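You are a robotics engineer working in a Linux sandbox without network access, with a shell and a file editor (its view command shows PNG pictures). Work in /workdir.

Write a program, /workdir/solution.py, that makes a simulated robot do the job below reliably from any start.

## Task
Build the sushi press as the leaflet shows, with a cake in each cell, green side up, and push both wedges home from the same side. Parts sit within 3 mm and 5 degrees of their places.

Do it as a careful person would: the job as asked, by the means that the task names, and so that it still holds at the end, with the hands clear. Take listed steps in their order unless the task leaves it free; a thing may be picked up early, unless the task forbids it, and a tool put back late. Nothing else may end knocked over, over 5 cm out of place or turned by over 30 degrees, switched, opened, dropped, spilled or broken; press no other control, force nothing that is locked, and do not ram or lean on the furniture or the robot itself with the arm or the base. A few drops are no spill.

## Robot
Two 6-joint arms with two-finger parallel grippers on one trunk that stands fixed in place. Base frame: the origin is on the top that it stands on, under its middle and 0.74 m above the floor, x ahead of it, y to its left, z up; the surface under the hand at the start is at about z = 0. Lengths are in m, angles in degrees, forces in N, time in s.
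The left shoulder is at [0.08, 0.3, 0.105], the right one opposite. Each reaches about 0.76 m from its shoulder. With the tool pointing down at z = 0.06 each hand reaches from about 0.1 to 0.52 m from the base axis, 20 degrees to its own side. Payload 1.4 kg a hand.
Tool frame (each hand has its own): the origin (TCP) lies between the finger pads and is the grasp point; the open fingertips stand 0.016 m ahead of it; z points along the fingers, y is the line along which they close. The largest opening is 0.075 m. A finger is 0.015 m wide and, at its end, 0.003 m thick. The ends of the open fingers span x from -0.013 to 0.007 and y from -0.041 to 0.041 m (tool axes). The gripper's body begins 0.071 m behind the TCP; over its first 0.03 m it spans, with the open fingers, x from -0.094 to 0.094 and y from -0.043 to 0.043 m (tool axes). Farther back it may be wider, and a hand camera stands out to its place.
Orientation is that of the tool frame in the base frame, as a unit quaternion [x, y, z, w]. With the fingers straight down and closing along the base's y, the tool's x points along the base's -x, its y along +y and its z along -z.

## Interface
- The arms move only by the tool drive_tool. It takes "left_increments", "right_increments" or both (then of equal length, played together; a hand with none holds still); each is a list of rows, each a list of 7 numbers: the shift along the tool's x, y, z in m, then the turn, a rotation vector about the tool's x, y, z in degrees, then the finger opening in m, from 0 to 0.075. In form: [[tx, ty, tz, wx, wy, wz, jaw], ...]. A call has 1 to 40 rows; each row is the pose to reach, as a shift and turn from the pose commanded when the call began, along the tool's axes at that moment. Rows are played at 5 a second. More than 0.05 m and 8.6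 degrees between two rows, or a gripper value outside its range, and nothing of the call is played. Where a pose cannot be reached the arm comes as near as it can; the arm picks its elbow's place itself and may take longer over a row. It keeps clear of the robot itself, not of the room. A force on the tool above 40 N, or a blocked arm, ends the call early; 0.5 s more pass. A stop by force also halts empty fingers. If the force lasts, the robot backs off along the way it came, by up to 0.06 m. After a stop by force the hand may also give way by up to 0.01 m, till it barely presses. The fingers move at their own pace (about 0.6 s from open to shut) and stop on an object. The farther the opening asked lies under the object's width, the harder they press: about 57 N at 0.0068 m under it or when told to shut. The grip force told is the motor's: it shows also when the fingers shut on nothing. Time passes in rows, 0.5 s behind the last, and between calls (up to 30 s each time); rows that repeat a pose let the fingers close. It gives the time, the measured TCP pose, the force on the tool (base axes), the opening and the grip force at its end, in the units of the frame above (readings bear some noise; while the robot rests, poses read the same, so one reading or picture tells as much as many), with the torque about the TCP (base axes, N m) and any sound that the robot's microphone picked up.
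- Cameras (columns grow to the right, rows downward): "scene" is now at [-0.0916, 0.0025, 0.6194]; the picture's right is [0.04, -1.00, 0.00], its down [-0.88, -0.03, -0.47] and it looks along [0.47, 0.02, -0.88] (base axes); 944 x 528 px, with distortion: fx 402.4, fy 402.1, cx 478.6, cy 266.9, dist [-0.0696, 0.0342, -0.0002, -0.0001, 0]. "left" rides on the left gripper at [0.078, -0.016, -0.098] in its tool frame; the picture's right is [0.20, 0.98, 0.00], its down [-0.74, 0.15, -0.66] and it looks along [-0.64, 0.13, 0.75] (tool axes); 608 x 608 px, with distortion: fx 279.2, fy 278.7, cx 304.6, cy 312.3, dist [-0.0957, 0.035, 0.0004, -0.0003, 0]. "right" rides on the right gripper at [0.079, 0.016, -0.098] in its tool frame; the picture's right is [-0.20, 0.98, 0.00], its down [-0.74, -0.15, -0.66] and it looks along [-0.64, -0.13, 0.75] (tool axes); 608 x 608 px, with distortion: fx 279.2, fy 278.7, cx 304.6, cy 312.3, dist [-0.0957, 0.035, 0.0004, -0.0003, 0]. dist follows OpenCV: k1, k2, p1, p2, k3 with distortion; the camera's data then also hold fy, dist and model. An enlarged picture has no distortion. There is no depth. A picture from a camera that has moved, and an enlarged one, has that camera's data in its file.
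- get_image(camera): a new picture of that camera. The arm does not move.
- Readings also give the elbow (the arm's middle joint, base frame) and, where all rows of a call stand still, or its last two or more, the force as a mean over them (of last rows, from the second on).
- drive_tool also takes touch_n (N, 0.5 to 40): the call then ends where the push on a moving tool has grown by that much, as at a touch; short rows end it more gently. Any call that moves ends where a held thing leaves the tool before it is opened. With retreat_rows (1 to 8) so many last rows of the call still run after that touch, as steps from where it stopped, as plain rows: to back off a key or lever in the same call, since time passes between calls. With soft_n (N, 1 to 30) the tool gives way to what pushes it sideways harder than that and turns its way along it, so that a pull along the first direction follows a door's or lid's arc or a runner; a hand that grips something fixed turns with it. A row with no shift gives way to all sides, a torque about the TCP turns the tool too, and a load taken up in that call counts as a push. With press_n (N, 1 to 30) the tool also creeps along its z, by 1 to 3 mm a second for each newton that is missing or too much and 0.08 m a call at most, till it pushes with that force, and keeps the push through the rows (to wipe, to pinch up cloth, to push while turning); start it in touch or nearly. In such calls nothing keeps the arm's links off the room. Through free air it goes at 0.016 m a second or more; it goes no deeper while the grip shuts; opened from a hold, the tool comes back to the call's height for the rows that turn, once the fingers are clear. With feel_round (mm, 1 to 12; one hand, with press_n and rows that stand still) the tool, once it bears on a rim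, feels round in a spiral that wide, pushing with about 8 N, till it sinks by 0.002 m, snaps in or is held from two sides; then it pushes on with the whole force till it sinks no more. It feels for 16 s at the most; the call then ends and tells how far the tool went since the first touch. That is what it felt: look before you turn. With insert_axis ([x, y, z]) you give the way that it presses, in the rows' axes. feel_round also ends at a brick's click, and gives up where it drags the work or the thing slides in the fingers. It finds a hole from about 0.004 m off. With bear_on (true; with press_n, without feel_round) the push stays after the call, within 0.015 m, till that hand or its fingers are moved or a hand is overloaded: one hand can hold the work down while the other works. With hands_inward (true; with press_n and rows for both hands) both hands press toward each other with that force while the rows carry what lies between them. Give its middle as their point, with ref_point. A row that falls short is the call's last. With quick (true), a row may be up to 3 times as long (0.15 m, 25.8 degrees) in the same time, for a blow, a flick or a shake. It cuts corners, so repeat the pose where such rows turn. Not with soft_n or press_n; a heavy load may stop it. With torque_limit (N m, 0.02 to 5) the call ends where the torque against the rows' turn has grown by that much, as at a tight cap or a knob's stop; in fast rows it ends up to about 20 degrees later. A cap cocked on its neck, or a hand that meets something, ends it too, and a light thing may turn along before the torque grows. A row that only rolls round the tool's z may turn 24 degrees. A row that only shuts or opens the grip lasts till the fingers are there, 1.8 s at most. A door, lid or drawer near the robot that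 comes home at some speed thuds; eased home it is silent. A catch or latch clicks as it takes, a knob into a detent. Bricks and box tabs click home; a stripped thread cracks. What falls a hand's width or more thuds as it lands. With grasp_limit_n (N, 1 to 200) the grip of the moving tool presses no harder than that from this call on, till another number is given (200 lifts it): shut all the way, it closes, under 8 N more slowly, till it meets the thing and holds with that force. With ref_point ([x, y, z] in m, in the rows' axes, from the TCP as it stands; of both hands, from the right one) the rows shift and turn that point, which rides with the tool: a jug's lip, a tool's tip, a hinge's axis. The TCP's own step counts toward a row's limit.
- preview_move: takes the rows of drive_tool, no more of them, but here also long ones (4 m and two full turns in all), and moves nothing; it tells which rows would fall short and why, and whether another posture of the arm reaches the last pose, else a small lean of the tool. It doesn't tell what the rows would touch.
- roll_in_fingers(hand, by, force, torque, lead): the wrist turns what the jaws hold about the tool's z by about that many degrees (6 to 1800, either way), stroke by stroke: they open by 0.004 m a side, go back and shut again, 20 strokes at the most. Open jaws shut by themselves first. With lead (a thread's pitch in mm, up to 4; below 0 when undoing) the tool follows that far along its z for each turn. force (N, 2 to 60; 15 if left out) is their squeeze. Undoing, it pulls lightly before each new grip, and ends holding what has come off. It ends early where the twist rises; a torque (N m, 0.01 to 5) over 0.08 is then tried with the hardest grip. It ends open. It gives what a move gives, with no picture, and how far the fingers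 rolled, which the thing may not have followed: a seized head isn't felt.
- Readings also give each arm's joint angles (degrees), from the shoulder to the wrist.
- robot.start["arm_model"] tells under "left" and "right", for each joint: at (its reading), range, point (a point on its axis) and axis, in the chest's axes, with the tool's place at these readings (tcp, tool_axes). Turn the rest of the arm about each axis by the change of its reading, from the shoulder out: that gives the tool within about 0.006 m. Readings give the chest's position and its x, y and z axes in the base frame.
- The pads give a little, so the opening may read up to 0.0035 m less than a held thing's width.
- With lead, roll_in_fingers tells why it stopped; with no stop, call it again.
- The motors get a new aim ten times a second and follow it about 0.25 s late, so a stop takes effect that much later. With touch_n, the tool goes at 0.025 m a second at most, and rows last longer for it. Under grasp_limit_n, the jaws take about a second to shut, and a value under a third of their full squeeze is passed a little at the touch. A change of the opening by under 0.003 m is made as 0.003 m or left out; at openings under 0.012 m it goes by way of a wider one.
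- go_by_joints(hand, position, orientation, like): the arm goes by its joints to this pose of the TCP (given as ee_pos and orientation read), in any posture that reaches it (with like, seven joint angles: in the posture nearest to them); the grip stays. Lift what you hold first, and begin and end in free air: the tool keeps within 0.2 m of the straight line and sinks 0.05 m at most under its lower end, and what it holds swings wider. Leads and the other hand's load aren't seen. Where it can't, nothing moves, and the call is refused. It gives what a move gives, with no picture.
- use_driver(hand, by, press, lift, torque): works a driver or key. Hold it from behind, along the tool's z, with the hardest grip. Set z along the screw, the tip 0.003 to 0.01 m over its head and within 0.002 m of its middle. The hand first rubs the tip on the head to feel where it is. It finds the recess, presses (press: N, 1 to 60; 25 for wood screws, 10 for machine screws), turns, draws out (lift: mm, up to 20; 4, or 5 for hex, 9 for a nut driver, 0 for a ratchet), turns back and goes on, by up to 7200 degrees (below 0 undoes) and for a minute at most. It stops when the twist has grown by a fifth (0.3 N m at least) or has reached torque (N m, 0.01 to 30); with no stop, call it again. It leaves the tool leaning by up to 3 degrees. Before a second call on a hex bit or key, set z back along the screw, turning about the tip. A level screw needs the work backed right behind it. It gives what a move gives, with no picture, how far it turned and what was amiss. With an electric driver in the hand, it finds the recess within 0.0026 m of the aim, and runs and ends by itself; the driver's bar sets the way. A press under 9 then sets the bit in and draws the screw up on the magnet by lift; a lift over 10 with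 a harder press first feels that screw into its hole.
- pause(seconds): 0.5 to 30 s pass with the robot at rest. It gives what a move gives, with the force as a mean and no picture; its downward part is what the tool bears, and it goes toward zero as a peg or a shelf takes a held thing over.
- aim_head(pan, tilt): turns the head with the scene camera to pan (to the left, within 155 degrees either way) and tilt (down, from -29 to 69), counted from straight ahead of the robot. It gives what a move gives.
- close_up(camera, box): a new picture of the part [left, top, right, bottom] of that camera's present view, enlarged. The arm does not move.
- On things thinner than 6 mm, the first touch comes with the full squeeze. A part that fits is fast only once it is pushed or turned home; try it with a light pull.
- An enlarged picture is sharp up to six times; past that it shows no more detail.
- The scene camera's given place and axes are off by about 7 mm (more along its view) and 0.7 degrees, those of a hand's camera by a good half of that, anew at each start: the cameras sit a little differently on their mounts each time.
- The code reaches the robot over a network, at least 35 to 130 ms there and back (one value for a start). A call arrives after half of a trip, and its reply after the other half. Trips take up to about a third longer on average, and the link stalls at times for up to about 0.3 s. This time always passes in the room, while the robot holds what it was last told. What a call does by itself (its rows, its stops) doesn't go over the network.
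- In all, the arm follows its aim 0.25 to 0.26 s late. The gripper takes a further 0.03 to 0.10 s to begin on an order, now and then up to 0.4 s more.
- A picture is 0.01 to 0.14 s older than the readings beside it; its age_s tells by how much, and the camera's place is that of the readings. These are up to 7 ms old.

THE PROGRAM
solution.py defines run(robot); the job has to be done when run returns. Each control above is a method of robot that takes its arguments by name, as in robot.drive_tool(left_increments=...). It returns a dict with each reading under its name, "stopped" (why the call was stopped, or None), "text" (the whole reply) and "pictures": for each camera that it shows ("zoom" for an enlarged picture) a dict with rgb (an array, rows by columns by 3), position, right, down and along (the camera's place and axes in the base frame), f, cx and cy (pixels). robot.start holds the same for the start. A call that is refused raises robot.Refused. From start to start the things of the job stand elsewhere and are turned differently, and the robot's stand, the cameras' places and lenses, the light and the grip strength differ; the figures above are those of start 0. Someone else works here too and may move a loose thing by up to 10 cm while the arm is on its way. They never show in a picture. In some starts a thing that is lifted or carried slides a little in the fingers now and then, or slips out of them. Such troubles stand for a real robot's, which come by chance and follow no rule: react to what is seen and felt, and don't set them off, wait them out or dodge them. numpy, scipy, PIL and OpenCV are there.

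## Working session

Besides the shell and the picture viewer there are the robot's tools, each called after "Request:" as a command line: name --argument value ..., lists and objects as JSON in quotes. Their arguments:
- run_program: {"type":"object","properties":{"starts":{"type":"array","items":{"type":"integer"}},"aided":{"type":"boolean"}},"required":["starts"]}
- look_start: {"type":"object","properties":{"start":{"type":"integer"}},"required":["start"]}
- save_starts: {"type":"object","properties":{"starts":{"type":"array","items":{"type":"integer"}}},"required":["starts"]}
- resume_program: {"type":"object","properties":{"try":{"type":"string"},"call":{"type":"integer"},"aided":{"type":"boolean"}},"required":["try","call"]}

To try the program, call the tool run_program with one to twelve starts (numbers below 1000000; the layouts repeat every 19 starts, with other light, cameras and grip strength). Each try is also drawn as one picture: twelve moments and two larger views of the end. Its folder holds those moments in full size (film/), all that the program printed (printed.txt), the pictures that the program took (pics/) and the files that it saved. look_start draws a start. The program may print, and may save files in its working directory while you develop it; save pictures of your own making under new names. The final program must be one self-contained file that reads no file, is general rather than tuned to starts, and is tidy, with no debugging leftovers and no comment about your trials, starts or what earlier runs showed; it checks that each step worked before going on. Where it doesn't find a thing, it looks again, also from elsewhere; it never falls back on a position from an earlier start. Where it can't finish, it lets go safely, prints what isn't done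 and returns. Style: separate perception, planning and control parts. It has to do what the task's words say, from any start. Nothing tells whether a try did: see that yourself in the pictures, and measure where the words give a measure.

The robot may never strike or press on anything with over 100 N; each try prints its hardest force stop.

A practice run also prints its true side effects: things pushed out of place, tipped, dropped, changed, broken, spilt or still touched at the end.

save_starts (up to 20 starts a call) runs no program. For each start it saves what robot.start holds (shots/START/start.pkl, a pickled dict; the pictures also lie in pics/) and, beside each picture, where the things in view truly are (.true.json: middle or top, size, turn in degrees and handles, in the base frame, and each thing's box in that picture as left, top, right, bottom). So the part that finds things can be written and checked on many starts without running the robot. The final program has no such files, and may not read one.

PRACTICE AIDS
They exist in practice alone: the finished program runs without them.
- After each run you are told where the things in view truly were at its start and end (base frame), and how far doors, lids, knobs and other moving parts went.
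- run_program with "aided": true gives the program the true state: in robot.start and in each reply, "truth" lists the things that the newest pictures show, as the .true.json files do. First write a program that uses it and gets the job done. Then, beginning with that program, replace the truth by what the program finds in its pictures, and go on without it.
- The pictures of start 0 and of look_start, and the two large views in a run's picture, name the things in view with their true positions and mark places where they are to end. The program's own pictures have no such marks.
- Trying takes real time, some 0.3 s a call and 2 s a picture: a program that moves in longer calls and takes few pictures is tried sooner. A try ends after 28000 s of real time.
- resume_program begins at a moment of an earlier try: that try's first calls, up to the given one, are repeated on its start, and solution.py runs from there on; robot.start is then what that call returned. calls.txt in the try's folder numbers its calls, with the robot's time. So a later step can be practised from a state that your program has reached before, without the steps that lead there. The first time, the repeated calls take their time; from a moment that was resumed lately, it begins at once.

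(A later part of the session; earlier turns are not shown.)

```bash
cd /workdir && cat src/10_geometry.py src/20_solids.py src/22_robot_shapes.py src/24_shapes.py
```

```text
import functools
import itertools
import math

import cv2
import numpy as np
from scipy import ndimage
from scipy.spatial import ConvexHull
from scipy.spatial.transform import Rotation

# ======================================================================================
# Geometry
# ======================================================================================
MM = 0.001
DEG = math.pi / 180
X, Y, Z = np.eye(3)


def unit(v):
    v = np.asarray(v, float)
    return v / max(np.linalg.norm(v), 1e-12)


def rotation(vector):
    return cv2.Rodrigues(np.asarray(vector, float))[0]


def rotation_vector(matrix):
    return Rotation.from_matrix(matrix).as_rotvec()


def pose(position=(0, 0, 0), turn=None):
    T = np.eye(4)
    T[:3, 3] = position
    if turn is not None:
        T[:3, :3] = turn
    return T


def shift(x=0.0, y=0.0, z=0.0):
    return pose((x, y, z))


def turn(axis, angle):
    return pose(turn=rotation(np.asarray(axis, float) * angle))


def inverse(T):
    return pose(-T[:3, :3].T @ T[:3, 3], T[:3, :3].T)


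def apply(T, points):
    return np.asarray(points) @ T[:3, :3].T + T[:3, 3]


def from_twist(v):
    return pose(v[:3], rotation(v[3:]))


def to_twist(T):
    return np.r_[T[:3, 3], rotation_vector(T[:3, :3])]


def distance(A, B):
    """Shift (m) and turn (rad) between two poses."""
    cosine = (np.trace(A[:3, :3].T @ B[:3, :3]) - 1) / 2
    return float(np.linalg.norm(A[:3, 3] - B[:3, 3])), math.acos(min(1.0, max(-1.0, cosine)))


def blend(A, B, share):
    spin = rotation_vector(A[:3, :3].T @ B[:3, :3])
    return pose(A[:3, 3] + share * (B[:3, 3] - A[:3, 3]), A[:3, :3] @ rotation(share * spin))


def line(A, B, step, angle_step):
    """Poses along the straight way from A (left out) to B."""
    length, angle = distance(A, B)
    count = max(1, math.ceil(length / step - 1e-6), math.ceil(angle / angle_step - 1e-6))
    return [blend(A, B, (i + 1) / count) for i in range(count)]


def moved(T, offset):
    return pose(T[:3, 3] + offset, T[:3, :3])


def skew(points):
    """The matrices of the cross products with points."""
    return np.asarray(points, float)[..., [[0, 2, 1], [2, 0, 0], [1, 0, 0]]] * [[0, -1, 1], [1, 0, -1], [-1, 1, 0]]


def frame(position, z, y):
    """The pose whose z axis is given and whose y axis is as near as it can be to the given one."""
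    z = unit(z)
    x = unit(skew(y) @ z)
    return pose(position, np.column_stack([x, skew(z) @ x, z]))


# ======================================================================================
# Perception: shapes made of convex solids
# ======================================================================================
OTHER, PALE, ORANGE, DARK, BOARD, GREEN, RICE, TABLE = range(8)


class Solid:
    """A convex piece of one material, given by its corners in mm."""

    def __init__(self, corners, material=OTHER):
        corners = np.asarray(corners, float) * MM
        hull = ConvexHull(corners)
        self.corners, self.material, self.facets = corners[hull.vertices], material, corners[hull.simplices]
        self.facet_normals = hull.equations[:, :3]
        first = np.unique(np.round(hull.equations, 5) + 0.0, axis=0, return_index=True)[1]
        self.planes = hull.equations[first]

    def edges(self):
        on_face = np.abs(self.corners @ self.planes[:, :3].T + self.planes[:, 3]) < 1e-6
        shared = on_face.astype(int) @ on_face.T.astype(int)
        return [(self.corners[i], self.corners[j]) for i, j in zip(*np.nonzero(np.triu(shared, 1) >= 2))]


def block(xs, ys, zs, material=OTHER):
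    return Solid([(x, y, z) for x in xs for y in ys for z in zs], material)


def loft(layers, material=OTHER):
    """The hull of rectangles (xs, ys, z)."""
    return Solid([(x, y, z) for xs, ys, z in layers for x in xs for y in ys], material)


def prism(outline, ys, material=OTHER):
    """An outline in x and z, drawn out along y."""
    return Solid([(x, y, z) for x, z in outline for y in ys], material)


def both(half, middle=0.0):
    return middle - half, middle + half


class Shape:
    """A union of solids. Given a spacing, it gets points along its true edges and over its faces.

    Crispness tells how well these edges show in pictures, against those of planed wood.
    """

    def __init__(self, solids, spacing=None, crispness=1.0):
        self.solids, self.crispness = solids, crispness
        most = max(len(s.planes) for s in solids)
        self.planes = np.array([np.vstack([s.planes] + [s.planes[:1]] * (most - len(s.planes))) for s in solids])
        self.materials = np.array([s.material for s in solids])
        self.corners = np.vstack([s.corners for s in solids])
        self.low, self.high = self.corners.min(0), self.corners.max(0)
        self.centre, self.radius = (self.low + self.high) / 2, np.linalg.norm(self.high - self.low) / 2
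        if spacing:
            self._find_edges(spacing)
            self._find_faces()

    def material_at(self, points):
        inside = ((points @ self.planes[..., :3].reshape(-1, 3).T).reshape(len(points), *self.planes.shape[:2])
                  + self.planes[..., 3]).max(2) < 0
        return np.where(inside.any(1), self.materials[inside.argmax(1)], -1)

    def _find_edges(self, spacing):
        """Keeps the solids' edges that are creases or borders between materials in the union."""
        angles = (np.arange(48) + 0.5) * 2 * math.pi / 48
        found, taken = [], set()
        for a, b in (edge for solid in self.solids for edge in solid.edges()):
            length = np.linalg.norm(b - a)
            count, tangent = round(length / spacing - 0.2), (b - a) / length
            if count < 1:
                continue
            u = unit(np.cross(tangent, Z if abs(tangent[2]) < 0.9 else X))
            ring = np.outer(np.cos(angles), u) + np.outer(np.sin(angles), np.cross(tangent, u))
            points = a + np.outer((np.arange(count) + 0.5) / count, b - a)
            around = self.material_at((points[:, None] + 0.15 * MM * ring).reshape(-1, 3)).reshape(count, -1)
            for point, material in zip(points, around):
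                full = material >= 0
                starts, ends = np.nonzero(full & ~np.roll(full, 1))[0], np.nonzero(full & ~np.roll(full, -1))[0]
                key = tuple(np.round(point / (0.5 * spacing))) + tuple(np.round(np.abs(tangent), 1)) + (full.sum(),)
                if len(starts) != 1 or key in taken:
                    continue
                i, j = starts[0], ends[0]
                if full.sum() != 24 or material[i] != material[j]:
                    taken.add(key)
                    found.append((point, tangent, (unit(ring[i] + ring[i - 1]), unit(ring[j] + ring[(j + 1) % 48])),
                                  (-np.cross(tangent, ring[i]), np.cross(tangent, ring[j])),
                                  (material[i], material[j])))
        self.points, self.tangents, self.flanks, self.normals, self.flank_materials = map(np.array, zip(*found))
        self.blunt = (self.normals[:, 0] * self.normals[:, 1]).sum(1) > math.cos(55 * DEG)
        self.blunt &= self.flank_materials[:, 0] == self.flank_materials[:, 1]
        self.convex = (self.normals[:, 0] * self.flanks[:, 1]).sum(1) < -0.1

    def _find_faces(self, count=400):
        """Scatters points evenly over the outside of the union."""
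        rng = np.random.default_rng(0)
        facets = np.concatenate([s.facets for s in self.solids])
        normals = np.concatenate([s.facet_normals for s in self.solids])
        areas = np.linalg.norm(np.cross(facets[:, 1] - facets[:, 0], facets[:, 2] - facets[:, 0]), axis=1)
        which = rng.choice(len(facets), count, p=areas / areas.sum())
        points = np.einsum('nk,nki->ni', rng.dirichlet(np.ones(3), count), facets[which])
        outside = self.material_at(points + 0.3 * MM * normals[which]) < 0
        self.face_points, self.face_normals = points[outside], normals[which][outside]
        self.face_materials = self.material_at(self.face_points - 0.1 * MM * self.face_normals).clip(0)

    def entry(self, T, eye, points, grow=0.0):
        """Where the rays from the eye enter the shape at pose T, in shares of the way to the points; and which solid."""
        back = inverse(T)
        origin, rays = apply(back, eye), (points - eye) @ T[:3, :3]
        share, which = np.full(len(points), np.inf), np.zeros(len(points), int)
        to_centre = self.centre - origin
        along = rays @ to_centre / np.linalg.norm(rays, axis=1)
        near = np.nonzero(to_centre @ to_centre - along ** 2 < (self.radius + 2 * abs(grow)) ** 2)[0]
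        if len(near):
            gap = (grow - self.planes[..., :3] @ origin - self.planes[..., 3]).T.astype(np.float32)
            normals = self.planes[..., :3].transpose(1, 0, 2).astype(np.float32)
            rays = rays[near].astype(np.float32).T
            enter = np.zeros((len(self.solids), len(near)), np.float32)
            leave = np.full_like(enter, np.inf)
            for normal, height in zip(normals, gap):
                rate = normal @ rays
                rate[np.abs(rate) < 1e-12] = 1e-12
                t = height[:, None] / rate
                np.maximum(enter, t, out=enter, where=rate < 0)
                np.minimum(leave, t, out=leave, where=rate > 0)
            enter[enter >= leave] = np.inf
            share[near], which[near] = enter.min(0), enter.argmin(0)
        return share, which


# ======================================================================================
# Perception: the robot's own shape (mm, in the frames of its links)
# ======================================================================================
def skin(solids, spacing):
    """Points over the surface of solids."""
    points = []
    for solid in solids:
        for a, b, c in solid.facets:
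            n = math.ceil(max(np.linalg.norm(e) for e in (b - a, c - b, a - c)) / spacing * 1.5)
            i, j = np.triu_indices(n + 1)
            points.append(a + np.outer(i / n, b - a) + np.outer((j - i) / n, c - a))
    points = np.vstack(points)
    first = np.unique(np.round(points / spacing), axis=0, return_index=True)[1]
    return np.vstack([points[first]] + [solid.corners for solid in solids])


def finger_solids(sign):
    """A finger whose pad lies in the plane y = 0."""
    layers = [((-4, 7), 3, 16), ((-18, 7), 7, 0), ((-39, 7), 14, -20), ((-60, 7), 21, -35),
              ((-97, 7), 28, -49), ((-97, 7), 28, -70)]
    layers = [(xs, (0, sign * thickness), z) for xs, thickness, z in layers]
    return [loft(layers[:3]), loft(layers[2:4]), loft(layers[3:])]


def round_rod(radius, centre, zs):
    return Solid([(centre[0] + radius * math.cos(a), centre[1] + radius * math.sin(a), z)
                  for a in (np.arange(8) + 0.5) * math.pi / 4 for z in zs])


FINGERS = {sign: Shape(finger_solids(sign)) for sign in (1, -1)}
PALM = Shape([block((-97, 7), both(46), (-87, -62)), block((-100, -70), both(16), (-110, -87)),
              round_rod(31, (-44, 0), (-190, -87)), block((-15, 85), both(20), (-130, -113))])
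CAMERA_BODY = Shape([block(both(22), both(22), (-28, -1))])
LINKS = {0: Shape([round_rod(42, (0, 0), (-105, -45)), block((-35, 55), both(42), (-45, 35))]),
         1: Shape([block(both(33), both(36), (30, 70)), block(both(27), both(28), (70, 190)),
                   block(both(36), both(42), (190, 302))]),
         2: Shape([block((-40, 75), both(48), (-40, 95)), block((70, 285), both(38), (25, 95))]),
         3: Shape([block((-35, 110), both(36), (-35, 100))])}
ROBOT_STAND = Shape([round_rod(56, (0, 0), (0, 60)), loft([(both(35), both(35), 60), ((-140, 10), both(60), 700)])]
                    + [block((22, 98), both(102, y), (0, 7)) for y in (300, -300)])


# ======================================================================================
# Perception: the shapes of the parts (mm; x along, y across, z up from the middle of the underside)
# ======================================================================================
SLAB_TOP, FLOOR_TOP, POST_X, POST_HALF, MORTISE = 22, 28, 122, (10, 8), (106.4, 123.3)
GROOVE_Y, END_WALL_X, DIVIDER_X, CELL_PITCH = 33, 86, 28, 56


def base_solids():
    (wide, deep), (low, high), root, neck = POST_HALF, MORTISE, SLAB_TOP - 0.6, FLOOR_TOP - 2
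    solids = [block(both(120), both(40), (0, 2.7), ORANGE), block(both(139.6), both(57.6), (2.7, root), ORANGE),
              loft([(both(103.5), both(half), z) for half, z in ((27.2, root), (27.2, neck), (26.6, FLOOR_TOP))], PALE)]
    for s in (-1, 1):
        x, levels = s * POST_X, ((0, root), (0, neck), (0.8, FLOOR_TOP))
        solids += [loft([(both(103.5), (s * (38.7 + chamfer), s * 52), z) for chamfer, z in levels], ORANGE),
                   loft([((s * (103.7 + chamfer), s * 110), both(52), z) for chamfer, z in levels], ORANGE),
                   block(both(wide, x), both(deep), (root, low), PALE),
                   block((x - wide, x - 4.7), both(deep), (low, high), PALE),
                   block((x + 4.7, x + wide), both(deep), (low, high), PALE),
                   loft([(both(wide, x), both(deep), high), (both(wide, x), both(deep), 134.6),
                         (both(7.7, x), both(5.4), 140.4)], PALE)]
    return solids


def wall_solids(length, thickness, height, notches, upward):
    """A wall with notches (place, width) that have chamfered mouths, in its upper or its lower edge."""
    def level(h):
        return h if upward else height - h
    root, end, ys = height - 19.4, length / 2, both(thickness / 2)
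    solids = [block(both(end), ys, (level(0), level(root)), PALE)]
    xs = [-end] + [x for place, width in notches for x in both(width / 2, place)] + [end]
    for a, b in zip(xs[::2], xs[1::2]):
        outline = [(a, root), (b, root), (a, height - 3), (b, height - 3),
                   (a + 1.5 * (a > -end), height), (b - 1.5 * (b < end), height)]
        solids.append(prism([(x, level(h)) for x, h in outline], ys, PALE))
    return solids


def lid_solids():
    feet = [loft([(both(22.9, x), both(25.7), 0), (both(24.4, x), both(27.2), 3), (both(24.4, x), both(27.2), 16)], PALE)
            for x in (-CELL_PITCH, 0, CELL_PITCH)]
    return feet + [block(both(81), both(14.8), (16, 26), PALE), block(both(60), both(7.9), (26, 38), PALE)]


def bar_solids():
    solids = [block(both(POST_X - 11), both(15), (0, 14), ORANGE)]
    for s in (-1, 1):
        solids.append(block((s * (POST_X + 11), s * 141), both(15), (0, 14), ORANGE))
        solids += [block(both(11, s * POST_X), (t * 9, t * 15), (0, 14), ORANGE) for t in (-1, 1)]
    return solids


def wedge_solids():
    sections = ((-8.4, 4, 13.6), (26, 4, 10.1), (30, 2.6, 8.3))
    return [block(both(6.9), (-30, -8.4), (0, 19.9), DARK),
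            Solid([(s * half, y, z) for y, half, top in sections for s in (-1, 1) for z in (0, top)], DARK)]


def cake_solids():
    angles = (np.arange(12) + 0.5) * math.pi / 6
    stalks = [prism(zip(8.6 * k + 4.25 * np.cos(angles), 25.55 + 4.25 * np.sin(angles)), both(24), GREEN) for k in range(-2, 3)]
    return [block(both(22), both(24.3), (0, 23), RICE)] + stalks


CROSS_NOTCHES = [(-GROOVE_Y, 11.2), (GROOVE_Y, 11.2)]
LONG_NOTCHES = [(-END_WALL_X, 11.2), (-DIVIDER_X, 7.2), (DIVIDER_X, 7.2), (END_WALL_X, 11.2)]
BOARD_TOP = 8
SHAPES = {'base': Shape(base_solids(), 2.5 * MM),
          'long wall': Shape(wall_solids(206, 10, 44, LONG_NOTCHES, True), 2 * MM),
          'end wall': Shape(wall_solids(100, 10, 38, CROSS_NOTCHES, False), 2 * MM),
          'divider': Shape(wall_solids(100, 6, 38, CROSS_NOTCHES, False), 2 * MM),
          'cake': Shape(cake_solids(), 2 * MM, crispness=0.8),
          'lid': Shape(lid_solids(), 2 * MM),
          'bar': Shape(bar_solids(), 2 * MM),
          'wedge': Shape(wedge_solids(), 1 * MM),
          'mould board': Shape([block(both(130), both(130), (0, BOARD_TOP), BOARD)], 5 * MM),
          'cake board': Shape([block(both(130), both(150), (0, BOARD_TOP), BOARD)], 5 * MM),
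          'leaflet': Shape([prism([(0, 0), (3, 0), (149, 258), (152, 258)], both(210))], 6 * MM)}
RACKS = Shape([block(both(21, 58), both(3, y + s * (6.5 if abs(y) < 60 else 8.5)), (0, 16)) for y in (-90, -30, 30, 90) for s in (-1, 1)]
              + [block(both(3, x + s * 8.5), both(21), (0, 16)) for x in (-100, -42) for s in (-1, 1)])
LEAFLET_STAND = Shape([prism([(-5, 0), (144, 264), (200, 264), (200, 0)], both(216))])

# The ways in which each kind of part can lie, the usual one first, with the quarter turns that it takes to right it.
UPRIGHT, ON_FACE, ON_END, OVERTURNED = np.eye(4), turn(X, 90 * DEG), turn(Y, 90 * DEG), turn(X, math.pi)
WALL_RESTS = [(UPRIGHT, 0), (ON_FACE, 2), (ON_END, 1), (OVERTURNED, 2)]
RESTS = {'long wall': WALL_RESTS, 'end wall': WALL_RESTS, 'divider': WALL_RESTS,
         'cake': [(UPRIGHT, 0), (ON_FACE, 1), (ON_END, 1), (OVERTURNED, 2)],
         'lid': WALL_RESTS + [(turn(X, 131 * DEG), 3)],
         'bar': [(UPRIGHT, 0), (ON_FACE, 2)],
         'wedge': [(UPRIGHT, 0), (ON_END, 1), (inverse(ON_END), 1), (turn(Y, math.pi), 2), (ON_FACE, 1)]}
COUNTS = {'base': 1, 'mould board': 1, 'cake board': 1, 'long wall': 2, 'lid': 1, 'bar': 1, 'cake': 3,
          'end wall': 2, 'divider': 2, 'wedge': 2}


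def lying(kind, rest, spot=(0, 0, 0), yaw=0.0):
    """The pose of a thing that lies that way with its middle over the spot."""
    shape = SHAPES[kind]
    middle = apply(rest, shape.centre)
    return pose(spot) @ turn(Z, yaw) @ shift(-middle[0], -middle[1], -apply(rest, shape.corners)[:, 2].min()) @ rest
```

```bash
cd /workdir && cat src/30_vision.py
```

```text
# ======================================================================================
# Perception: pictures, and fitting shapes to their edges
# ======================================================================================
class Node:
    """Something whose pose is estimated: a camera, or a body with a shape. It may ride on another node."""

    def __init__(self, local, shape=None, carrier=None):
        self.local, self.shape, self.carrier = local, shape, carrier

    @property
    def T(self):
        return self.local if self.carrier is None else self.carrier.T @ self.local

    @T.setter
    def T(self, T):
        self.local = T if self.carrier is None else inverse(self.carrier.T) @ T

    def ride_on(self, carrier):
        T = self.T
        self.carrier = carrier
        self.T = T


def told_pose(picture):
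    u, _, vt = np.linalg.svd(np.column_stack([picture['right'], picture['down'], picture['along']]))
    return pose(picture['position'], u @ vt)


# Colour of each material against the table's: mean, deviation and correlations of log(R/G), log(G/B) and log(G).
# Pale wood looks warmer in the shade of other wood.
COLOURS = ((PALE, 1.0, (0.16, 0.30, 0.05), (0.027, 0.038, 0.27), (0.84, -0.65, -0.49)),
           (PALE, 0.3, (0.26, 0.44, -0.4), (0.04, 0.07, 0.35), (0.8, -0.55, -0.55)),
           (ORANGE, 1.0, (0.40, 0.44, -0.53), (0.05, 0.08, 0.27), (0.87, -0.22, -0.2)),
           (DARK, 1.0, (0.29, 0.22, -0.9), (0.062, 0.087, 0.33), (0.91, -0.61, -0.63)),
           (BOARD, 1.0, (0.18, 0.14, -0.61), (0.028, 0.039, 0.24), (0.82, -0.53, -0.53)),
           (GREEN, 1.0, (0.0, 0.49, 0.02), (0.046, 0.1, 0.18), (-0.23, -0.29, -0.37)),
           (GREEN, 0.2, (0.05, 0.68, -0.6), (0.05, 0.13, 0.35), (0.0, -0.3, -0.4)),
           (RICE, 1.0, (0.045, 0.067, -0.1), (0.037, 0.051, 0.3), (0.91, -0.65, -0.71)),
           (TABLE, 1.0, (0.0, 0.0, -0.05), (0.018, 0.02, 0.17), (0.67, -0.45, -0.4)))
MISTAKEN_FOR = {OTHER: dict.fromkeys(range(8), 1.0), PALE: {RICE: 0.3}, ORANGE: {DARK: 0.7, BOARD: 0.4},
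                DARK: {ORANGE: 0.6, BOARD: 0.6, OTHER: 0.4}, BOARD: {DARK: 0.6, RICE: 0.4}, GREEN: {PALE: 0.4},
                RICE: {TABLE: 0.9, OTHER: 0.5}, TABLE: {RICE: 0.9}}
LIKENESS = np.array([[1.0 if a == b else MISTAKEN_FOR[a].get(b, 0.0) for b in range(8)] for a in range(8)], np.float32)


def material_chances(rgb, white):
    """For each pixel, the chance of each material. An overexposed red or green may be brighter than it reads."""
    logs = np.log((rgb + 4) / (white + 4)).astype(np.float32)
    features = logs @ np.array([[1, 0, 0], [-1, 1, 1], [0, -1, 0]], np.float32)
    clipped = (rgb > (242, 242, 999)) & (rgb[..., 2:] < 228)
    density = np.zeros(rgb.shape[:2] + (8,), np.float32)
    density[..., OTHER] = 2.0
    for material, weight, mean, deviation, (a, b, c) in COLOURS:
        covariance = np.outer(deviation, deviation) * [[1, a, b], [a, 1, c], [b, c, 1]] + np.diag([0.01, 0.01, 0.1]) ** 2
        root = np.linalg.inv(np.linalg.cholesky(covariance))
        errors = features - np.float32(mean)
        errors[clipped] = np.maximum(errors[clipped], -0.8 * np.broadcast_to(np.float32(deviation), errors.shape)[clipped])
        density[..., material] += weight * np.linalg.det(root) * (1 + ((errors @ root.T.astype(np.float32)) ** 2).sum(-1) / 4) ** -3.5
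    return density / density.sum(-1, keepdims=True)


class View:
    """An enlarged picture, the camera node that took it, and the parts of the robot that hid things in it."""

    def __init__(self, picture, camera, screens=(), slack=1.5 * MM):
        self.camera, self.screens, self.slack = camera, list(screens), slack
        self.focal = np.full(2, float(picture['f']))
        self.middle = np.array([picture['cx'], picture['cy']], float) - 0.5
        self.rgb = np.ascontiguousarray(picture['rgb'][..., :3])
        self.size = np.array(self.rgb.shape[1::-1])
        self.smooth = cv2.GaussianBlur(self.rgb.astype(np.float32), (0, 0), 0.7)
        self.coarse = cv2.GaussianBlur(self.smooth, (0, 0), 0.8)[::2, ::2]
        self.chances = self.likeness = None

    def table_colour(self):
        """The colour of the table: the least warm of the larger areas in front of the robot. None if too little shows."""
        rows, columns = np.indices(self.coarse.shape[:2])
        spots = self.on_level(2 * np.stack([columns, rows], -1), 0.0)
        near = (np.abs(spots[..., 0] - 0.27) < 0.2) & (np.abs(spots[..., 1]) < 0.4) & ~self.covered([], 10 * MM)
        colours = self.coarse[near & (self.coarse[..., 1] > 50)]
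        if len(colours) < 2000:
            return None
        warmth = np.log(colours[:, 0] / np.maximum(colours[:, 2], 1))
        return np.median(colours[warmth < np.percentile(warmth, 10) + 0.12], axis=0)

    def classify(self, white):
        self.chances = material_chances(self.coarse, white)
        self.likeness = self.chances @ LIKENESS.T

    def look_up(self, layers, pixels, which):
        columns = np.clip((pixels[..., 0] * 0.5 + 0.5).astype(int), 0, layers.shape[1] - 1)
        rows = np.clip((pixels[..., 1] * 0.5 + 0.5).astype(int), 0, layers.shape[0] - 1)
        return layers[rows, columns, which]

    def covered(self, bodies, margin):
        """The coarse pixels that the robot or these bodies cover."""
        mask, back = np.zeros(self.coarse.shape[:2], np.uint8), inverse(self.camera.T)
        for node, grow in [(b, margin) for b in bodies] + [(s, margin + self.slack) for s in self.screens]:
            for solid in node.shape.solids:
                local = apply(back @ node.T, solid.corners)
                if local[:, 2].max() > 0.02:
                    local[:, 2] = np.maximum(local[:, 2], 0.02)
                    outline = cv2.convexHull(np.clip(self.pixels(local) / 2, -2e4, 2e4).round().astype(np.int32))
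                    cv2.fillConvexPoly(mask, outline, 1)
                    cv2.polylines(mask, [outline], True, 1, int(np.clip(grow * self.focal[0] / local[:, 2].mean(), 1, 100)))
        return mask > 0

    def pixels(self, local):
        return local[..., :2] / np.maximum(local[..., 2:], 1e-3) * self.focal + self.middle

    def project(self, points):
        return self.pixels(apply(inverse(self.camera.T), points))

    def inside(self, pixels, border=3):
        return ((pixels > border) & (pixels < self.size - 1 - border)).all(-1)

    def shows(self, body):
        return self.inside(self.project(apply(body.T, body.shape.points[::8]))).any()

    def rays(self, pixels):
        flat = (np.asarray(pixels, float) - self.middle) / self.focal
        return np.concatenate([flat, np.ones_like(flat[..., :1])], -1) @ self.camera.T[:3, :3].T

    def on_level(self, pixels, height):
        rays, eye = self.rays(pixels), self.camera.T[:3, 3]
        return eye + rays * ((height - eye[2]) / np.minimum(rays[..., 2:], -1e-3))

    def unhidden(self, points, bodies):
        eye = self.camera.T[:3, 3]
        seen = in_sight(eye, points, bodies, -0.1 * MM)
        seen[seen] = in_sight(eye, points[seen], self.screens, self.slack)
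        return seen

    def materials_toward(self, points, bodies):
        """The material of the first body that each ray through the points meets."""
        nearest, materials = np.full(len(points), np.inf), np.full(len(points), TABLE)
        for body in in_the_way(bodies, self.camera.T[:3, 3], points):
            share, which = body.shape.entry(body.T, self.camera.T[:3, 3], points)
            materials = np.where(share < nearest, body.shape.materials[which], materials)
            nearest = np.minimum(share, nearest)
        return materials


def in_the_way(nodes, eye, points):
    """The nodes that the rays from the eye through the points may meet."""
    if not len(points) or not nodes:
        return []
    rays = (points - eye) / np.linalg.norm(points - eye, axis=1, keepdims=True)
    centres = np.array([apply(node.T, node.shape.centre) for node in nodes]) - eye
    reach = np.array([node.shape.radius for node in nodes]) + 6 * MM
    met = (centres ** 2).sum(1) - np.maximum((rays @ centres.T).max(0), 0) ** 2 < reach ** 2
    return [node for node, near in zip(nodes, met) if near]


def in_sight(eye, points, nodes, grow):
    """Which points the nodes, grown by that much, leave in sight of the eye."""
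    seen = np.ones(len(points), bool)
    for node in in_the_way(nodes, eye, points):
        seen[seen] = node.shape.entry(node.T, eye, points[seen], grow)[0] > 1
    return seen


def sample(image, pixels):
    grid = pixels.reshape(len(pixels), -1, 2).astype(np.float32)
    values = cv2.remap(image, grid, None, cv2.INTER_LINEAR, borderMode=cv2.BORDER_REPLICATE)
    return values.reshape(*pixels.shape[:-1], *image.shape[2:])


EDGE_RADIUS = 0.6 * MM


class Trace:
    """The visible edge points of one body in one view, and the picture's edges near them."""

    def __init__(self, view, body, bodies, most=700):
        self.view, self.body = view, body
        shape, T = body.shape, inverse(view.camera.T) @ body.T
        local = apply(T, shape.points)
        rays = local / np.linalg.norm(local, axis=1, keepdims=True)
        facing = -np.einsum('nki,ni->nk', shape.normals @ T[:3, :3].T, rays)
        end_on = np.abs(((shape.tangents @ T[:3, :3].T) * rays).sum(1)) > 0.97
        shown = (facing.max(1) > 0) & ~end_on & ~(shape.blunt & (facing.min(1) > 0))
        keep = np.nonzero((local[:, 2] > 0.02) & view.inside(view.pixels(local)) & shown)[0]
        keep = keep[::max(1, len(keep) // (2 * most))]
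        keep = keep[view.unhidden(apply(body.T, shape.points[keep]), bodies)]
        self.index = keep[::max(1, round(len(keep) / most))]
        self.facing = facing[self.index]
        self.points = self._rounded(rays[self.index] @ T[:3, :3])
        self.grain = float(np.clip(0.35 * MM * view.focal[0] / np.median(local[:, 2]), 1.0, 2.5))
        if len(self.index):
            self._expect(bodies)

    def _rounded(self, rays):
        """Where the edges show, as they are a little rounded: outlines where the rays graze them, creases midway."""
        shape = self.body.shape
        normals, tangents = shape.normals[self.index], shape.tangents[self.index]
        outward, grazed = normals.sum(1), np.cross(tangents, rays)
        shown = np.where(self.facing.min(1, keepdims=True) < 0, grazed * (grazed * outward).sum(1, keepdims=True), outward)
        shown /= np.linalg.norm(shown, axis=1, keepdims=True) + 1e-12
        axis = outward / np.maximum(1 + (normals[:, 0] * normals[:, 1]).sum(1, keepdims=True), 0.5)
        return shape.points[self.index] + EDGE_RADIUS * shape.convex[self.index, None] * (shown - axis)

    def _frame(self):
        """Each point's pixel, the edge's direction there and its pixels to the mm."""
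        view, T = self.view, inverse(self.view.camera.T) @ self.body.T
        origin = view.pixels(apply(T, self.points))
        along = view.pixels(apply(T, self.points + MM * self.body.shape.tangents[self.index])) - origin
        scale = np.linalg.norm(along, axis=1, keepdims=True)
        return origin, along / scale, scale

    def _expect(self, bodies):
        """What should show on the inner and on the outer side of each point."""
        view, shape, rows = self.view, self.body.shape, np.arange(len(self.index))
        origin, along, _ = self._frame()
        front, across = self.facing.argmax(1), along[:, ::-1] * (1, -1)
        inward = view.project(apply(self.body.T, self.points + MM * shape.flanks[self.index, front])) - origin
        self.inward = np.sign((inward * across).sum(1))
        self.inner = shape.flank_materials[self.index][rows, front]
        beside = view.camera.T[:3, 3] + view.rays(origin - 3 * self.inward[:, None] * across)
        self.alike = view.materials_toward(beside, bodies) == self.inner

    def _colour_weights(self, grid):
        """How well the colours on both sides of each place across the edge suit it."""
        step, material = 3 * self.inward[:, None, None] * self.across[:, None], self.inner[:, None]
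        inner = self.view.look_up(self.view.likeness, grid + step, material)
        outer = np.where(self.alike[:, None], self.view.look_up(self.view.likeness, grid - step, material),
                         1 - 0.85 * self.view.look_up(self.view.chances, grid - step, material))
        return 0.15 + 0.85 * inner * outer

    def measure(self, reach):
        """Looks across each edge point, that many pixels both ways."""
        view = self.view
        self.origin, along, scale = self._frame()
        self.across = along[:, ::-1] * (1, -1)
        steps = np.arange(-reach - 2, reach + 3)
        grid = self.origin[:, None] + steps[:, None] * self.across[:, None]
        aside = (np.clip(0.8 * scale, 1.0, 3.0) * along)[:, None]
        rows = [sample(view.smooth, grid + k * aside) for k in (-1, 0, 1)]
        profile = sum(rows) / 3
        slope = np.linalg.norm(profile[:, 2:] - profile[:, :-2], axis=2) / 2
        drift = np.linalg.norm(rows[2] - rows[0], axis=2)[:, 1:-1] / (2 * np.linalg.norm(aside, axis=2))
        contrast = np.maximum(slope - drift, 0) / (profile[:, 1:-1].mean(2) + 40)
        before, here, after = slope[:, :-2], slope[:, 1:-1], slope[:, 2:]
        strength = np.where((here >= before) & (here > after), contrast[:, 1:-1], 0)
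        self.strength = strength ** 2 / (strength ** 2 + 0.025 ** 2) * self._colour_weights(grid[:, 2:-2])
        self.offsets = steps[2:-2] + np.clip((after - before) / np.maximum(2 * (2 * here - before - after), 1e-6), -0.5, 0.5)
        best = np.argsort(-self.strength, axis=1)[:, :6]
        self.peak_strength = np.take_along_axis(self.strength, best, 1)
        self.peak_offsets = np.take_along_axis(self.offsets, best, 1)

    def linearise(self):
        """How far each point has moved across its edge, and how that changes with the pose of each node concerned."""
        view, body = self.view, self.body
        T = inverse(view.camera.T) @ body.T
        local = apply(T, self.points)
        gone = ((view.pixels(local) - self.origin) * self.across).sum(1)
        g = self.across * view.focal / local[:, 2:]
        g = np.c_[g, -(g * local[:, :2]).sum(1) / local[:, 2]]
        h = g @ T[:3, :3]
        slopes = {body: np.c_[h, np.cross(self.points, h)], view.camera: -np.c_[g, np.cross(local, g)]}
        if body.carrier is not None:
            slopes[body.carrier] = slopes.get(body.carrier, 0) + slopes[body] @ adjoint(inverse(body.local))
        return gone, slopes

    def pull(self, gone, width):
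        """The offset to the likely edge of each point, and how far it is to be trusted."""
        gaps = self.peak_offsets - gone[:, None]
        weights = self.peak_strength * np.exp(-0.5 * (gaps / (width * self.grain)) ** 2)
        total = weights.sum(1)
        return (weights * gaps).sum(1) / np.maximum(total, 1e-9), total / (total + 0.15), weights.max(1)


def spread(shifts, turns, about=None):
    """The covariance of a pose from deviations (mm, degrees) along and round the axes of a frame given in its own."""
    C = np.diag(np.r_[np.broadcast_to(shifts, 3) * MM, np.broadcast_to(turns, 3) * DEG] ** 2)
    return C if about is None else adjoint(about) @ C @ adjoint(about).T


def adjoint(T):
    A = np.kron(np.eye(2), T[:3, :3])
    A[:3, 3:] = skew(T[:3, 3]) @ T[:3, :3]
    return A


class Prior:
    """What is known of a node's pose beforehand."""

    def __init__(self, node, covariance, mean=None):
        self.node, self.covariance, self.weight = node, covariance, np.linalg.inv(covariance)
        self.mean = node.T if mean is None else mean

    def error(self):
        return to_twist(inverse(self.mean) @ self.node.T)

    def cost(self):
        return float(self.error() @ self.weight @ self.error())


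def noise(trace):
    """The deviation of one edge point in pixels, widened because neighbours err alike."""
    depth = np.linalg.norm(trace.view.camera.T[:3, 3] - trace.body.T[:3, 3])
    return (1.2 + 0.4 * MM * trace.view.focal[0] / max(depth, 0.1)) * max(1.0, len(trace.index) / 150) ** 0.5


def adjust(traces, priors, widths):
    """Moves the nodes that have a prior till the edges fit; gives each node's covariance."""
    span = {prior.node: slice(6 * i, 6 * i + 6) for i, prior in enumerate(priors)}
    for width in widths:
        A, b = np.zeros((6 * len(span),) * 2), np.zeros(6 * len(span))
        for trace in traces:
            gone, slopes = trace.linearise()
            gap, trust, _ = trace.pull(gone, width)
            for node in span.keys() & slopes.keys():
                weighted = slopes[node].T * trust / (noise(trace) ** 2 + width ** 2)
                b[span[node]] += weighted @ gap
                for other in span.keys() & slopes.keys():
                    A[span[node], span[other]] += weighted @ slopes[other]
        for prior in priors:
            A[span[prior.node], span[prior.node]] += prior.weight
            b[span[prior.node]] -= prior.weight @ prior.error()
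        step = np.linalg.solve(A, b)
        for node, part in span.items():
            node.T = node.T @ from_twist(step[part])
    C = np.linalg.inv(A)
    return {node: C[part, part] for node, part in span.items()}


def trace_all(pairs, bodies, reach, most=700):
    traces = [Trace(view, body, bodies, most) for view, body in pairs if view.shows(body)]
    traces = [trace for trace in traces if len(trace.index) >= 6]
    for trace in traces:
        trace.measure(round(reach * trace.grain))
    return traces


def agreement(traces, width=1.2):
    """The share of the edge points that lie on an edge of the picture, and their number."""
    hits = [trace.pull(trace.linearise()[0], width)[2] / trace.body.shape.crispness for trace in traces]
    return (float(np.concatenate(hits).mean()), sum(map(len, hits))) if hits else (0.0, 0)


def refine(pairs, bodies, priors, reach=6):
    """Fits from a good start. Pairs are (view, body); bodies are all that may hide others."""
    traces = trace_all(pairs, bodies, reach)
    covariances = adjust(traces, priors, [reach / 2, reach / 3, 1.5, 1.5, 1.2, 1.2, 1.0, 1.0])
    return traces, covariances


def proposals(pairs, bodies, prior, count):
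    """The likeliest distinct poses of one node within its prior."""
    node, root = prior.node, np.linalg.cholesky(prior.covariance)
    traces = trace_all(pairs, bodies, 1, max(60, 360 // len(pairs)))
    if not traces:
        return [node.T]
    J = np.vstack([trace.linearise()[1][node] for trace in traces]) @ root
    reach = int(np.clip(2.8 * np.percentile(np.linalg.norm(J, axis=1), 80), 6, 90))
    for trace in traces:
        trace.measure(reach)
    strength = np.vstack([t.strength for t in traces])
    padded, rows = np.pad(strength, ((0, 0), (1, 1))), np.arange(len(J))
    rng = np.random.default_rng(0)
    draws = rng.normal(size=(2500, 6)) * rng.uniform(0.3, 1.4, (2500, 1))
    width = max(reach / 12, 1.5)
    while True:
        field = ndimage.grey_dilation(padded, structure=-0.35 * (np.arange(-int(2 * width), int(2 * width) + 1)[None] / width) ** 2)
        field = np.maximum(field, 0).astype(np.float32)
        columns = np.clip(np.rint(draws @ J.T).astype(int) + reach + 1, 0, 2 * reach + 2)
        score = field[rows, columns].mean(1) - 0.003 * (draws ** 2).sum(1)
        kept = []
        for i in np.argsort(-score)[:400]:
            if all(np.abs(J[::7] @ (draws[i] - k)).mean() > max(0.6 * width, 1.5) for k in kept):
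                kept.append(draws[i])
            if len(kept) == 16:
                break
        if width <= 1.5:
            return [node.T @ from_twist(root @ k) for k in kept[:count]]
        jitter = np.linalg.cholesky(np.linalg.inv(J.T @ J / len(J) / (0.5 * width) ** 2 + 6 * np.eye(6)))
        draws = np.repeat(kept, 80, 0)
        draws += rng.normal(size=draws.shape) @ jitter.T * rng.uniform(0, 1.3, (len(draws), 1))
        width = max(width / 1.7, 1.5)


def locate(pairs, bodies, prior, count=3):
    """Finds one node within its prior; gives the agreement, the number of edge points and the covariance."""
    node, results = prior.node, []
    for T in proposals(pairs, bodies, prior, count):
        node.T = T
        refine(pairs, bodies, [prior], 7)
        traces, covariances = refine(pairs, bodies, [prior], 4)
        share, number = agreement(traces)
        results.append((share - 0.002 * prior.cost(), share, number, covariances[node], node.T))
    _, share, number, covariance, node.T = max(results, key=lambda r: r[0])
    return share, number, covariance
```

```bash
cd /workdir && cat src/32_search.py src/34_world.py
```

```text
# ======================================================================================
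# Perception: searching pictures for things
# ======================================================================================
MAIN_MATERIAL = {'base': PALE, 'mould board': BOARD, 'cake board': BOARD, 'cake': GREEN, 'bar': ORANGE, 'wedge': DARK}
SEARCH_ROUNDS = (('base',), ('mould board', 'cake board'), ('long wall', 'lid', 'bar', 'cake'),
                 ('end wall', 'divider'), ('wedge',))
BOARDS = SEARCH_ROUNDS[1]


class Body(Node):
    """A thing on the table, with the poses in which it was set down and the grips (tool poses) that failed on it."""
    rested, failed_grips = (), ()

    def __init__(self, kind, T):
        super().__init__(T, SHAPES[kind])
        self.kind, self.agreement, self.quality = kind, 0.0, 0.0

    def middle(self):
        return apply(self.T, self.shape.centre)

    def corners(self):
        return apply(self.T, self.shape.corners)

    def level_spread(self, shifts, turns):
        """A covariance with deviations along and round the world's axes, at the thing's middle."""
        return spread(shifts, turns, inverse(self.T) @ pose(self.middle()))


class Ground:
    """The height of what is known to stand on the table."""

    def __init__(self, bodies):
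        self.bodies = list(bodies)

    def height(self, spots):
        spots = np.c_[np.asarray(spots)[:, :2], np.zeros(len(spots))]
        eye, heights = np.r_[spots[:, :2].mean(0), 100.0], np.zeros(len(spots))
        for body in self.bodies:
            heights = np.maximum(heights, eye[2] * (1 - body.shape.entry(body.T, eye, spots)[0]))
        return heights

    def lift(self, body, eye):
        """Draws a body toward the eye till it no longer sinks into the ground; False if there was no need."""
        points, toward = apply(body.T, body.shape.face_points), (eye - body.middle()) / (eye - body.middle())[2]
        for rise in np.arange(14) * MM:
            raised = points + rise * toward
            if (self.height(raised) - raised[:, 2] > 1.5 * MM).mean() < 0.02:
                body.T = moved(body.T, (rise + MM * (rise > 0)) * toward)
                return rise > 0
        return False

    def resting_prior(self, body, slack, twist):
        """Keeps a body flat on what is under it, unless that is uneven. Slack (mm) and twist (degrees) are level play."""
        middle, up = body.middle(), body.T[:3, np.abs(body.T[2, :3]).argmax()]
        lean = skew(up * np.sign(up[2])) @ Z
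        level = pose(middle, rotation(lean)) @ pose(-middle) @ body.T
        corners = apply(level, body.shape.corners)
        bottom = corners[:, 2].min()
        feet = corners[corners[:, 2] < bottom + 3 * MM]
        heights = self.height(np.vstack([middle, feet + 0.08 * (middle - feet)]))
        if np.ptp(heights) < 2 * MM and np.linalg.norm(lean) < 7 * DEG and abs(heights[0] - bottom) < 12 * MM:
            play = 3 if body.kind == 'wedge' else 0.5
            return Prior(body, body.level_spread((slack, slack, 0.6), (play, play, twist)), moved(level, (heights[0] - bottom) * Z))
        play = min(8.0, 0.3 / body.shape.radius)
        return Prior(body, body.level_spread((slack + 1, slack + 1, 4), (play, play, twist)))


class Evidence:
    """How each pixel of a view speaks for or against a material; what is explained already says nothing."""

    def __init__(self, view, known):
        self.view = view
        self.free = ~view.covered([b for b in known if b.kind not in BOARDS], 2 * MM)
        self.free[[0, -1]], self.free[:, [0, -1]] = False, False
        self.within, self.beside = (np.vstack(np.moveaxis(layers, -1, 0) * self.free)
                                    for layers in ((view.chances + view.likeness) / 2 - 0.5, 0.5 - view.chances))

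    def score(self, shape, turns, spots, margin, detail):
        """For poses given as rotations and positions: how well the colours fit inside the outline and just beyond it."""
        view, camera, height = self.view, self.view.camera.T, len(self.free)
        turns, spots = camera[:3, :3].T @ turns, apply(inverse(camera), spots)
        eyes = np.float32(-(spots[:, None] @ turns)[:, 0])
        lens = np.array([[view.focal[0], 0, view.middle[0]], [0, view.focal[1], view.middle[1]], [0, 0, 2]])
        turns, spots = np.float32(lens @ turns), np.float32(spots @ lens.T)

        def facing(points, normals):
            return eyes @ np.float32(normals.T) - np.float32((points * normals).sum(1))

        def mean(layers, points, materials, weights):
            u, v, w = (spots[:, k, None] + turns[..., k, :] @ np.float32(points.T) for k in range(3))
            values = cv2.remap(layers, u / w, np.clip(v / w, 0, height - 1) + np.float32(materials * height), cv2.INTER_NEAREST)
            return np.einsum('ij,ij->i', values, weights) / (weights.sum(1) + 1e-9)
        points, normals = shape.face_points[:detail], shape.face_normals[:detail]
        inside = mean(self.within, points, shape.face_materials[:detail], np.maximum(facing(points, normals), 0))
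        rim = np.nonzero(shape.convex)[0]
        rim = rim[::max(1, round(0.8 * len(rim) / detail))]
        points, normals = shape.points[rim], shape.normals[rim]
        outline = np.float32(facing(points, normals[:, 0]) * facing(points, normals[:, 1]) < 0)
        outward = normals.sum(1) / np.linalg.norm(normals.sum(1), axis=1, keepdims=True)
        return inside + mean(self.beside, points + margin * outward, shape.flank_materials[rim, 0], outline)

    def seeds(self, kind, height, ground, zone, spacing, sharper):
        """Spots of the zone where a thing's middle, at that height, would show near pixels of its colour."""
        view = self.view
        coloured = (view.chances[..., MAIN_MATERIAL.get(kind, PALE)] > 0.5) & self.free
        coloured = cv2.morphologyEx(coloured.astype(np.uint8), cv2.MORPH_OPEN, np.ones((2, 2), np.uint8))
        grid = np.stack(np.meshgrid(*[np.arange(low, high, spacing) for low, high in zone], [0.0]), -1).reshape(-1, 3)
        grid = grid[view.inside(view.project(grid + height * Z), -60)]
        for other in sharper:
            grid = grid[~other.inside(other.project(grid + height * Z), 50)]
        if not len(grid) or not coloured.any():
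            return grid[:0]
        grid[:, 2] = ground.height(grid)
        away = cv2.distanceTransform(1 - coloured, cv2.DIST_L2, 3)[..., None] * 2
        pixels, depth = view.project(grid + height * Z), np.linalg.norm(grid - view.camera.T[:3, 3], axis=1)
        reach = {'base': 12, 'cake': 8, 'mould board': 30, 'cake board': 30}.get(kind, 3) * MM
        return grid[view.inside(pixels) & (view.look_up(away, pixels, 0) * depth / view.focal[0] < reach)][:30000]

    def sightings(self, kind, ground, zone, most, sharper):
        """The poses that the colours suggest where no sharper view shows, each with its score."""
        shape, rng, found = SHAPES[kind], np.random.default_rng(0), []
        spacing = 15 * MM if kind in BOARDS else 10 * MM if kind == 'base' else 5.5 * MM
        margin, step = 0.6 * spacing, min(15 * DEG, 2 * spacing / shape.radius)
        for rest, turns in RESTS.get(kind, [(UPRIGHT, 0)]):
            T = lying(kind, rest)
            coloured = apply(T, shape.face_points[shape.face_materials == MAIN_MATERIAL.get(kind, PALE)])
            seeds = self.seeds(kind, np.median(coloured[:, 2]), ground, zone, spacing, sharper)
            if not len(seeds):
                continue
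            yaws = np.arange(0, math.pi if kind != 'wedge' and abs(rest[2, 2]) > 0.9 else 2 * math.pi, step)
            scores = np.array([self.score(shape, P[:3, :3], seeds + P[:3, 3], margin, 64)
                               for P in (turn(Z, yaw) @ T for yaw in yaws)])
            for _ in range(most):
                i, j = np.unravel_index(scores.argmax(), scores.shape)
                if scores[i, j] < 0.2:
                    break
                spot, yaw = seeds[j], yaws[i]
                for width, slip in ((0.6, 0), (0.15, 0.3), (0.25, 0)):
                    spots = spot + rng.normal(size=(120, 3)) * width * spacing * np.array([1, 1, 0])
                    spots += np.outer(rng.normal(size=120) * slip * shape.radius, (math.cos(yaw), math.sin(yaw), 0))
                    angles = yaw + rng.normal(size=120) * width * step
                    spins = Rotation.from_rotvec(np.outer(angles, Z)).as_matrix()
                    tried = self.score(shape, spins @ T[:3, :3], spots + spins @ T[:3, 3], 0.6 * margin, 150)
                    spot, yaw = spots[tried.argmax()], angles[tried.argmax()]
                for quarter in range(2 if kind == 'cake' else 1):
                    found.append((float(tried.max()) - 0.03 * (turns > 0), kind, lying(kind, rest, spot, yaw + quarter * 90 * DEG)))
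                alike = np.abs(np.angle(np.exp(2j * math.pi * (yaws - yaws[i]) / (yaws[-1] + step)))) < 50 * DEG
                alike |= kind == 'cake'
                scores[np.ix_(alike, np.linalg.norm(seeds - seeds[j], axis=1) < 0.45 * shape.radius)] = -1
        return found


def overlap(a, b):
    """Whether two bodies claim the same space."""
    def inside(one, other):
        points = apply(inverse(other.T) @ one.T, one.shape.face_points)
        return ((points > other.shape.low - 2 * MM) & (points < other.shape.high + 2 * MM)).all(1).mean()
    return max(inside(a, b), inside(b, a)) > 0.25


def search(wanted, views, known, zone, least=0.5):
    """Looks for things, given as {kind: how many}, that the known bodies don't explain. Gives the new bodies.

    The last view is the widest; large things are sighted in that one alone, small ones in the first that shows them.
    """
    ground, sightings = Ground(b for b in known if b.kind in ('base',) + BOARDS or b.carrier in known), []
    for number, view in enumerate(views if wanted else ()):
        evidence = Evidence(view, known)
        for kind, count in wanted.items():
            large = SHAPES[kind].radius > 75 * MM
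            if not large or view is views[-1]:
                sightings += evidence.sightings(kind, ground, zone, count + 3, [] if large else views[:number])
    tried, fitted = [], []

    def worth_trying(score, body):
        rivals = [(s, other) for s, other in tried if overlap(body, other)]
        twin = any(other.kind == body.kind and np.less(distance(body.T, other.T @ flip), (10 * MM, 20 * DEG)).all()
                   for _, other in rivals for flip in symmetries(body.kind))
        if rivals:
            return not twin and len(rivals) < 6 and score > rivals[0][0] - 0.2
        return sum(b.kind == body.kind and b.quality > least + 0.12 for b in best_of(fitted, wanted)) < wanted[body.kind]
    waiting = [(score, Body(kind, T)) for score, kind, T in sorted(sightings, key=lambda s: -s[0]) if score > 0.3]
    for score, body in waiting * 2:
        if body.agreement or not worth_trying(score, body):
            continue
        tried.append((score, Body(body.kind, body.T)))
        for _ in range(2):
            prior = ground.resting_prior(body, 2 + 0.02 * body.shape.radius / MM, min(6.0, 0.25 / body.shape.radius))
            body.agreement, number, _ = locate([(view, body) for view in views], known + [body], prior, 2)
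            if body.agreement < 0.3 or not ground.lift(body, views[0].camera.T[:3, 3]):
                break
        body.quality = (0.75 * body.agreement + 0.25 * score) * number / (number + 8)
        if body.quality > least:
            fitted.append(body)
    return best_of(fitted, wanted)


def best_of(bodies, wanted):
    chosen = []
    for body in sorted(bodies, key=lambda b: -b.quality):
        if sum(b.kind == body.kind for b in chosen) < wanted[body.kind] and not any(overlap(body, b) for b in chosen):
            chosen.append(body)
    return chosen


def symmetries(kind):
    return [np.eye(4)] if kind == 'wedge' else [np.eye(4), turn(Z, math.pi)]



# ======================================================================================
# Perception: what is known of the table
# ======================================================================================
class Slot:
    """A part's place in the base's frame, as the leaflet shows it.

    Counted in mm from there along `way`, the part is well outside at `clear` and meets its neighbours at `entry`.
    Where the fingers have no room, it may be let go short of its place by one of `drops`.
    """

    def __init__(self, name, kind, position, across, clear, entry, drops=(0,), way=Z):
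        self.name, self.kind, self.way, self.body = name, kind, way, None
        self.local = pose(np.array(position) * MM) @ turn(Z, 90 * DEG * across)
        self.clear, self.entry, self.drops = clear * MM, entry * MM, np.array(drops) * MM
        self.shortfall = (12 if kind == 'wedge' else 2.5) * MM

    def poses(self, base, out=0.0):
        """The equivalent poses of the part, that far out of its place."""
        return [base.T @ moved(self.local, out * self.way) @ flip for flip in symmetries(self.kind)]

    def offset(self, base, body):
        """How the body lies against its place: the shift of its middle in the base's frame, and its turn."""
        T = min(self.poses(base), key=lambda T: distance(T, body.T)[1])
        return (body.middle() - apply(T, body.shape.centre)) @ base.T[:3, :3], distance(T, body.T)[1]

    def holds(self, base, body):
        """Whether the body shows in its place, within the play that the press leaves it."""
        offset, angle = self.offset(base, body)
        shifts, degrees = PLAY.get(self.kind, ((2, 2, 2), 4))
        return body.kind == self.kind and (np.abs(offset) < np.multiply(shifts, MM)).all() and angle < degrees * DEG


PLAY = {'cake': ((5, 5.5, 4), 9), 'lid': ((2.5, 2.5, 3), 4), 'bar': ((3, 3, 3), 4), 'wedge': ((3, 8, 3), 8)}


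def leaflet_slots():
    sides = (('left', -1), ('right', 1))
    return ([Slot(f'{name} long wall', 'long wall', (0, s * GROOVE_Y, SLAB_TOP), False, 18, 6)
             for name, s in (('far', 1), ('near', -1))]
            + [Slot(f'{name} {kind}', kind, (s * x, 0, FLOOR_TOP), True, 46, 19.4, (0, 4, 8, 12))
               for kind, x in (('end wall', END_WALL_X), ('divider', DIVIDER_X)) for name, s in sides]
            + [Slot(f'{name} cake', 'cake', (s * CELL_PITCH, 0, FLOOR_TOP), False, 46, 38, (16, 19, 22, 25, 28))
               for name, s in (('middle', 0),) + sides]
            + [Slot('lid', 'lid', (0, 0, 58), False, 17, 8), Slot('bar', 'bar', (0, 0, 96), False, 54, 46)]
            + [Slot(f'{name} wedge', 'wedge', (s * POST_X, -6, 110), False, 44, 36, way=unit((0, -1, 0.055)))
               for name, s in sides])


FLOOR = Shape([block(both(2000), both(2000), (-500, 0))])
# Round the press's own part of the table nothing is looked at: the arms keep off the wall and high above the sides.
WORK_ZONE = np.array([(-0.40, 0.34), (-0.62, 0.62)])
SURROUNDINGS = Shape([block((370, 900), both(1500), (0, 900))]
                     + [block(xs, (s * 625, s * 1500), (0, top)) for s in (-1, 1) for xs, top in (((-900, 400), 110), ((20, 400), 300))])


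class World:
    """The things found so far. Parts in the press ride on its base, and a held part rides on the hand's camera."""

    def __init__(self):
        self.bodies, self.slots, self.home = [], leaflet_slots(), None

    def of_kind(self, *kinds):
        return [body for body in self.bodies if body.kind in kinds]

    @property
    def base(self):
        return self.of_kind('base')[0]

    def press(self):
        return [self.base] + [slot.body for slot in self.slots if slot.body]

    def loose(self):
        return [body for body in self.bodies if body.kind in RESTS and body.carrier is None]

    def missing(self, kinds):
        return {kind: COUNTS[kind] - len(self.of_kind(kind)) for kind in kinds if len(self.of_kind(kind)) < COUNTS[kind]}

    def zone(self):
        return WORK_ZONE + self.home[:2, None]

    def ground(self, without=None):
        return Ground(b for b in self.of_kind(*BOARDS) + self.press() if b is not without)

    def seat(self, slot, body):
        nearest = min(slot.poses(self.base), key=lambda T: distance(T, body.T)[1])
        body.ride_on(self.base)
        body.T, slot.body = nearest, body

    def obstacles(self, without=None):
        nodes = [Node(np.eye(4), FLOOR), Node(np.eye(4), ROBOT_STAND)]
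        if self.home is not None:
            nodes.append(Node(pose(self.home), SURROUNDINGS))
        for board in self.of_kind('mould board'):
            nodes.append(Node(max((board.T @ turn(Z, k * 90 * DEG) for k in range(4)), key=lambda T: T[0, 0]), RACKS))
        return nodes + [Node(body.T, LEAFLET_STAND) if body.kind == 'leaflet' else body
                        for body in self.bodies if body is not without]
```

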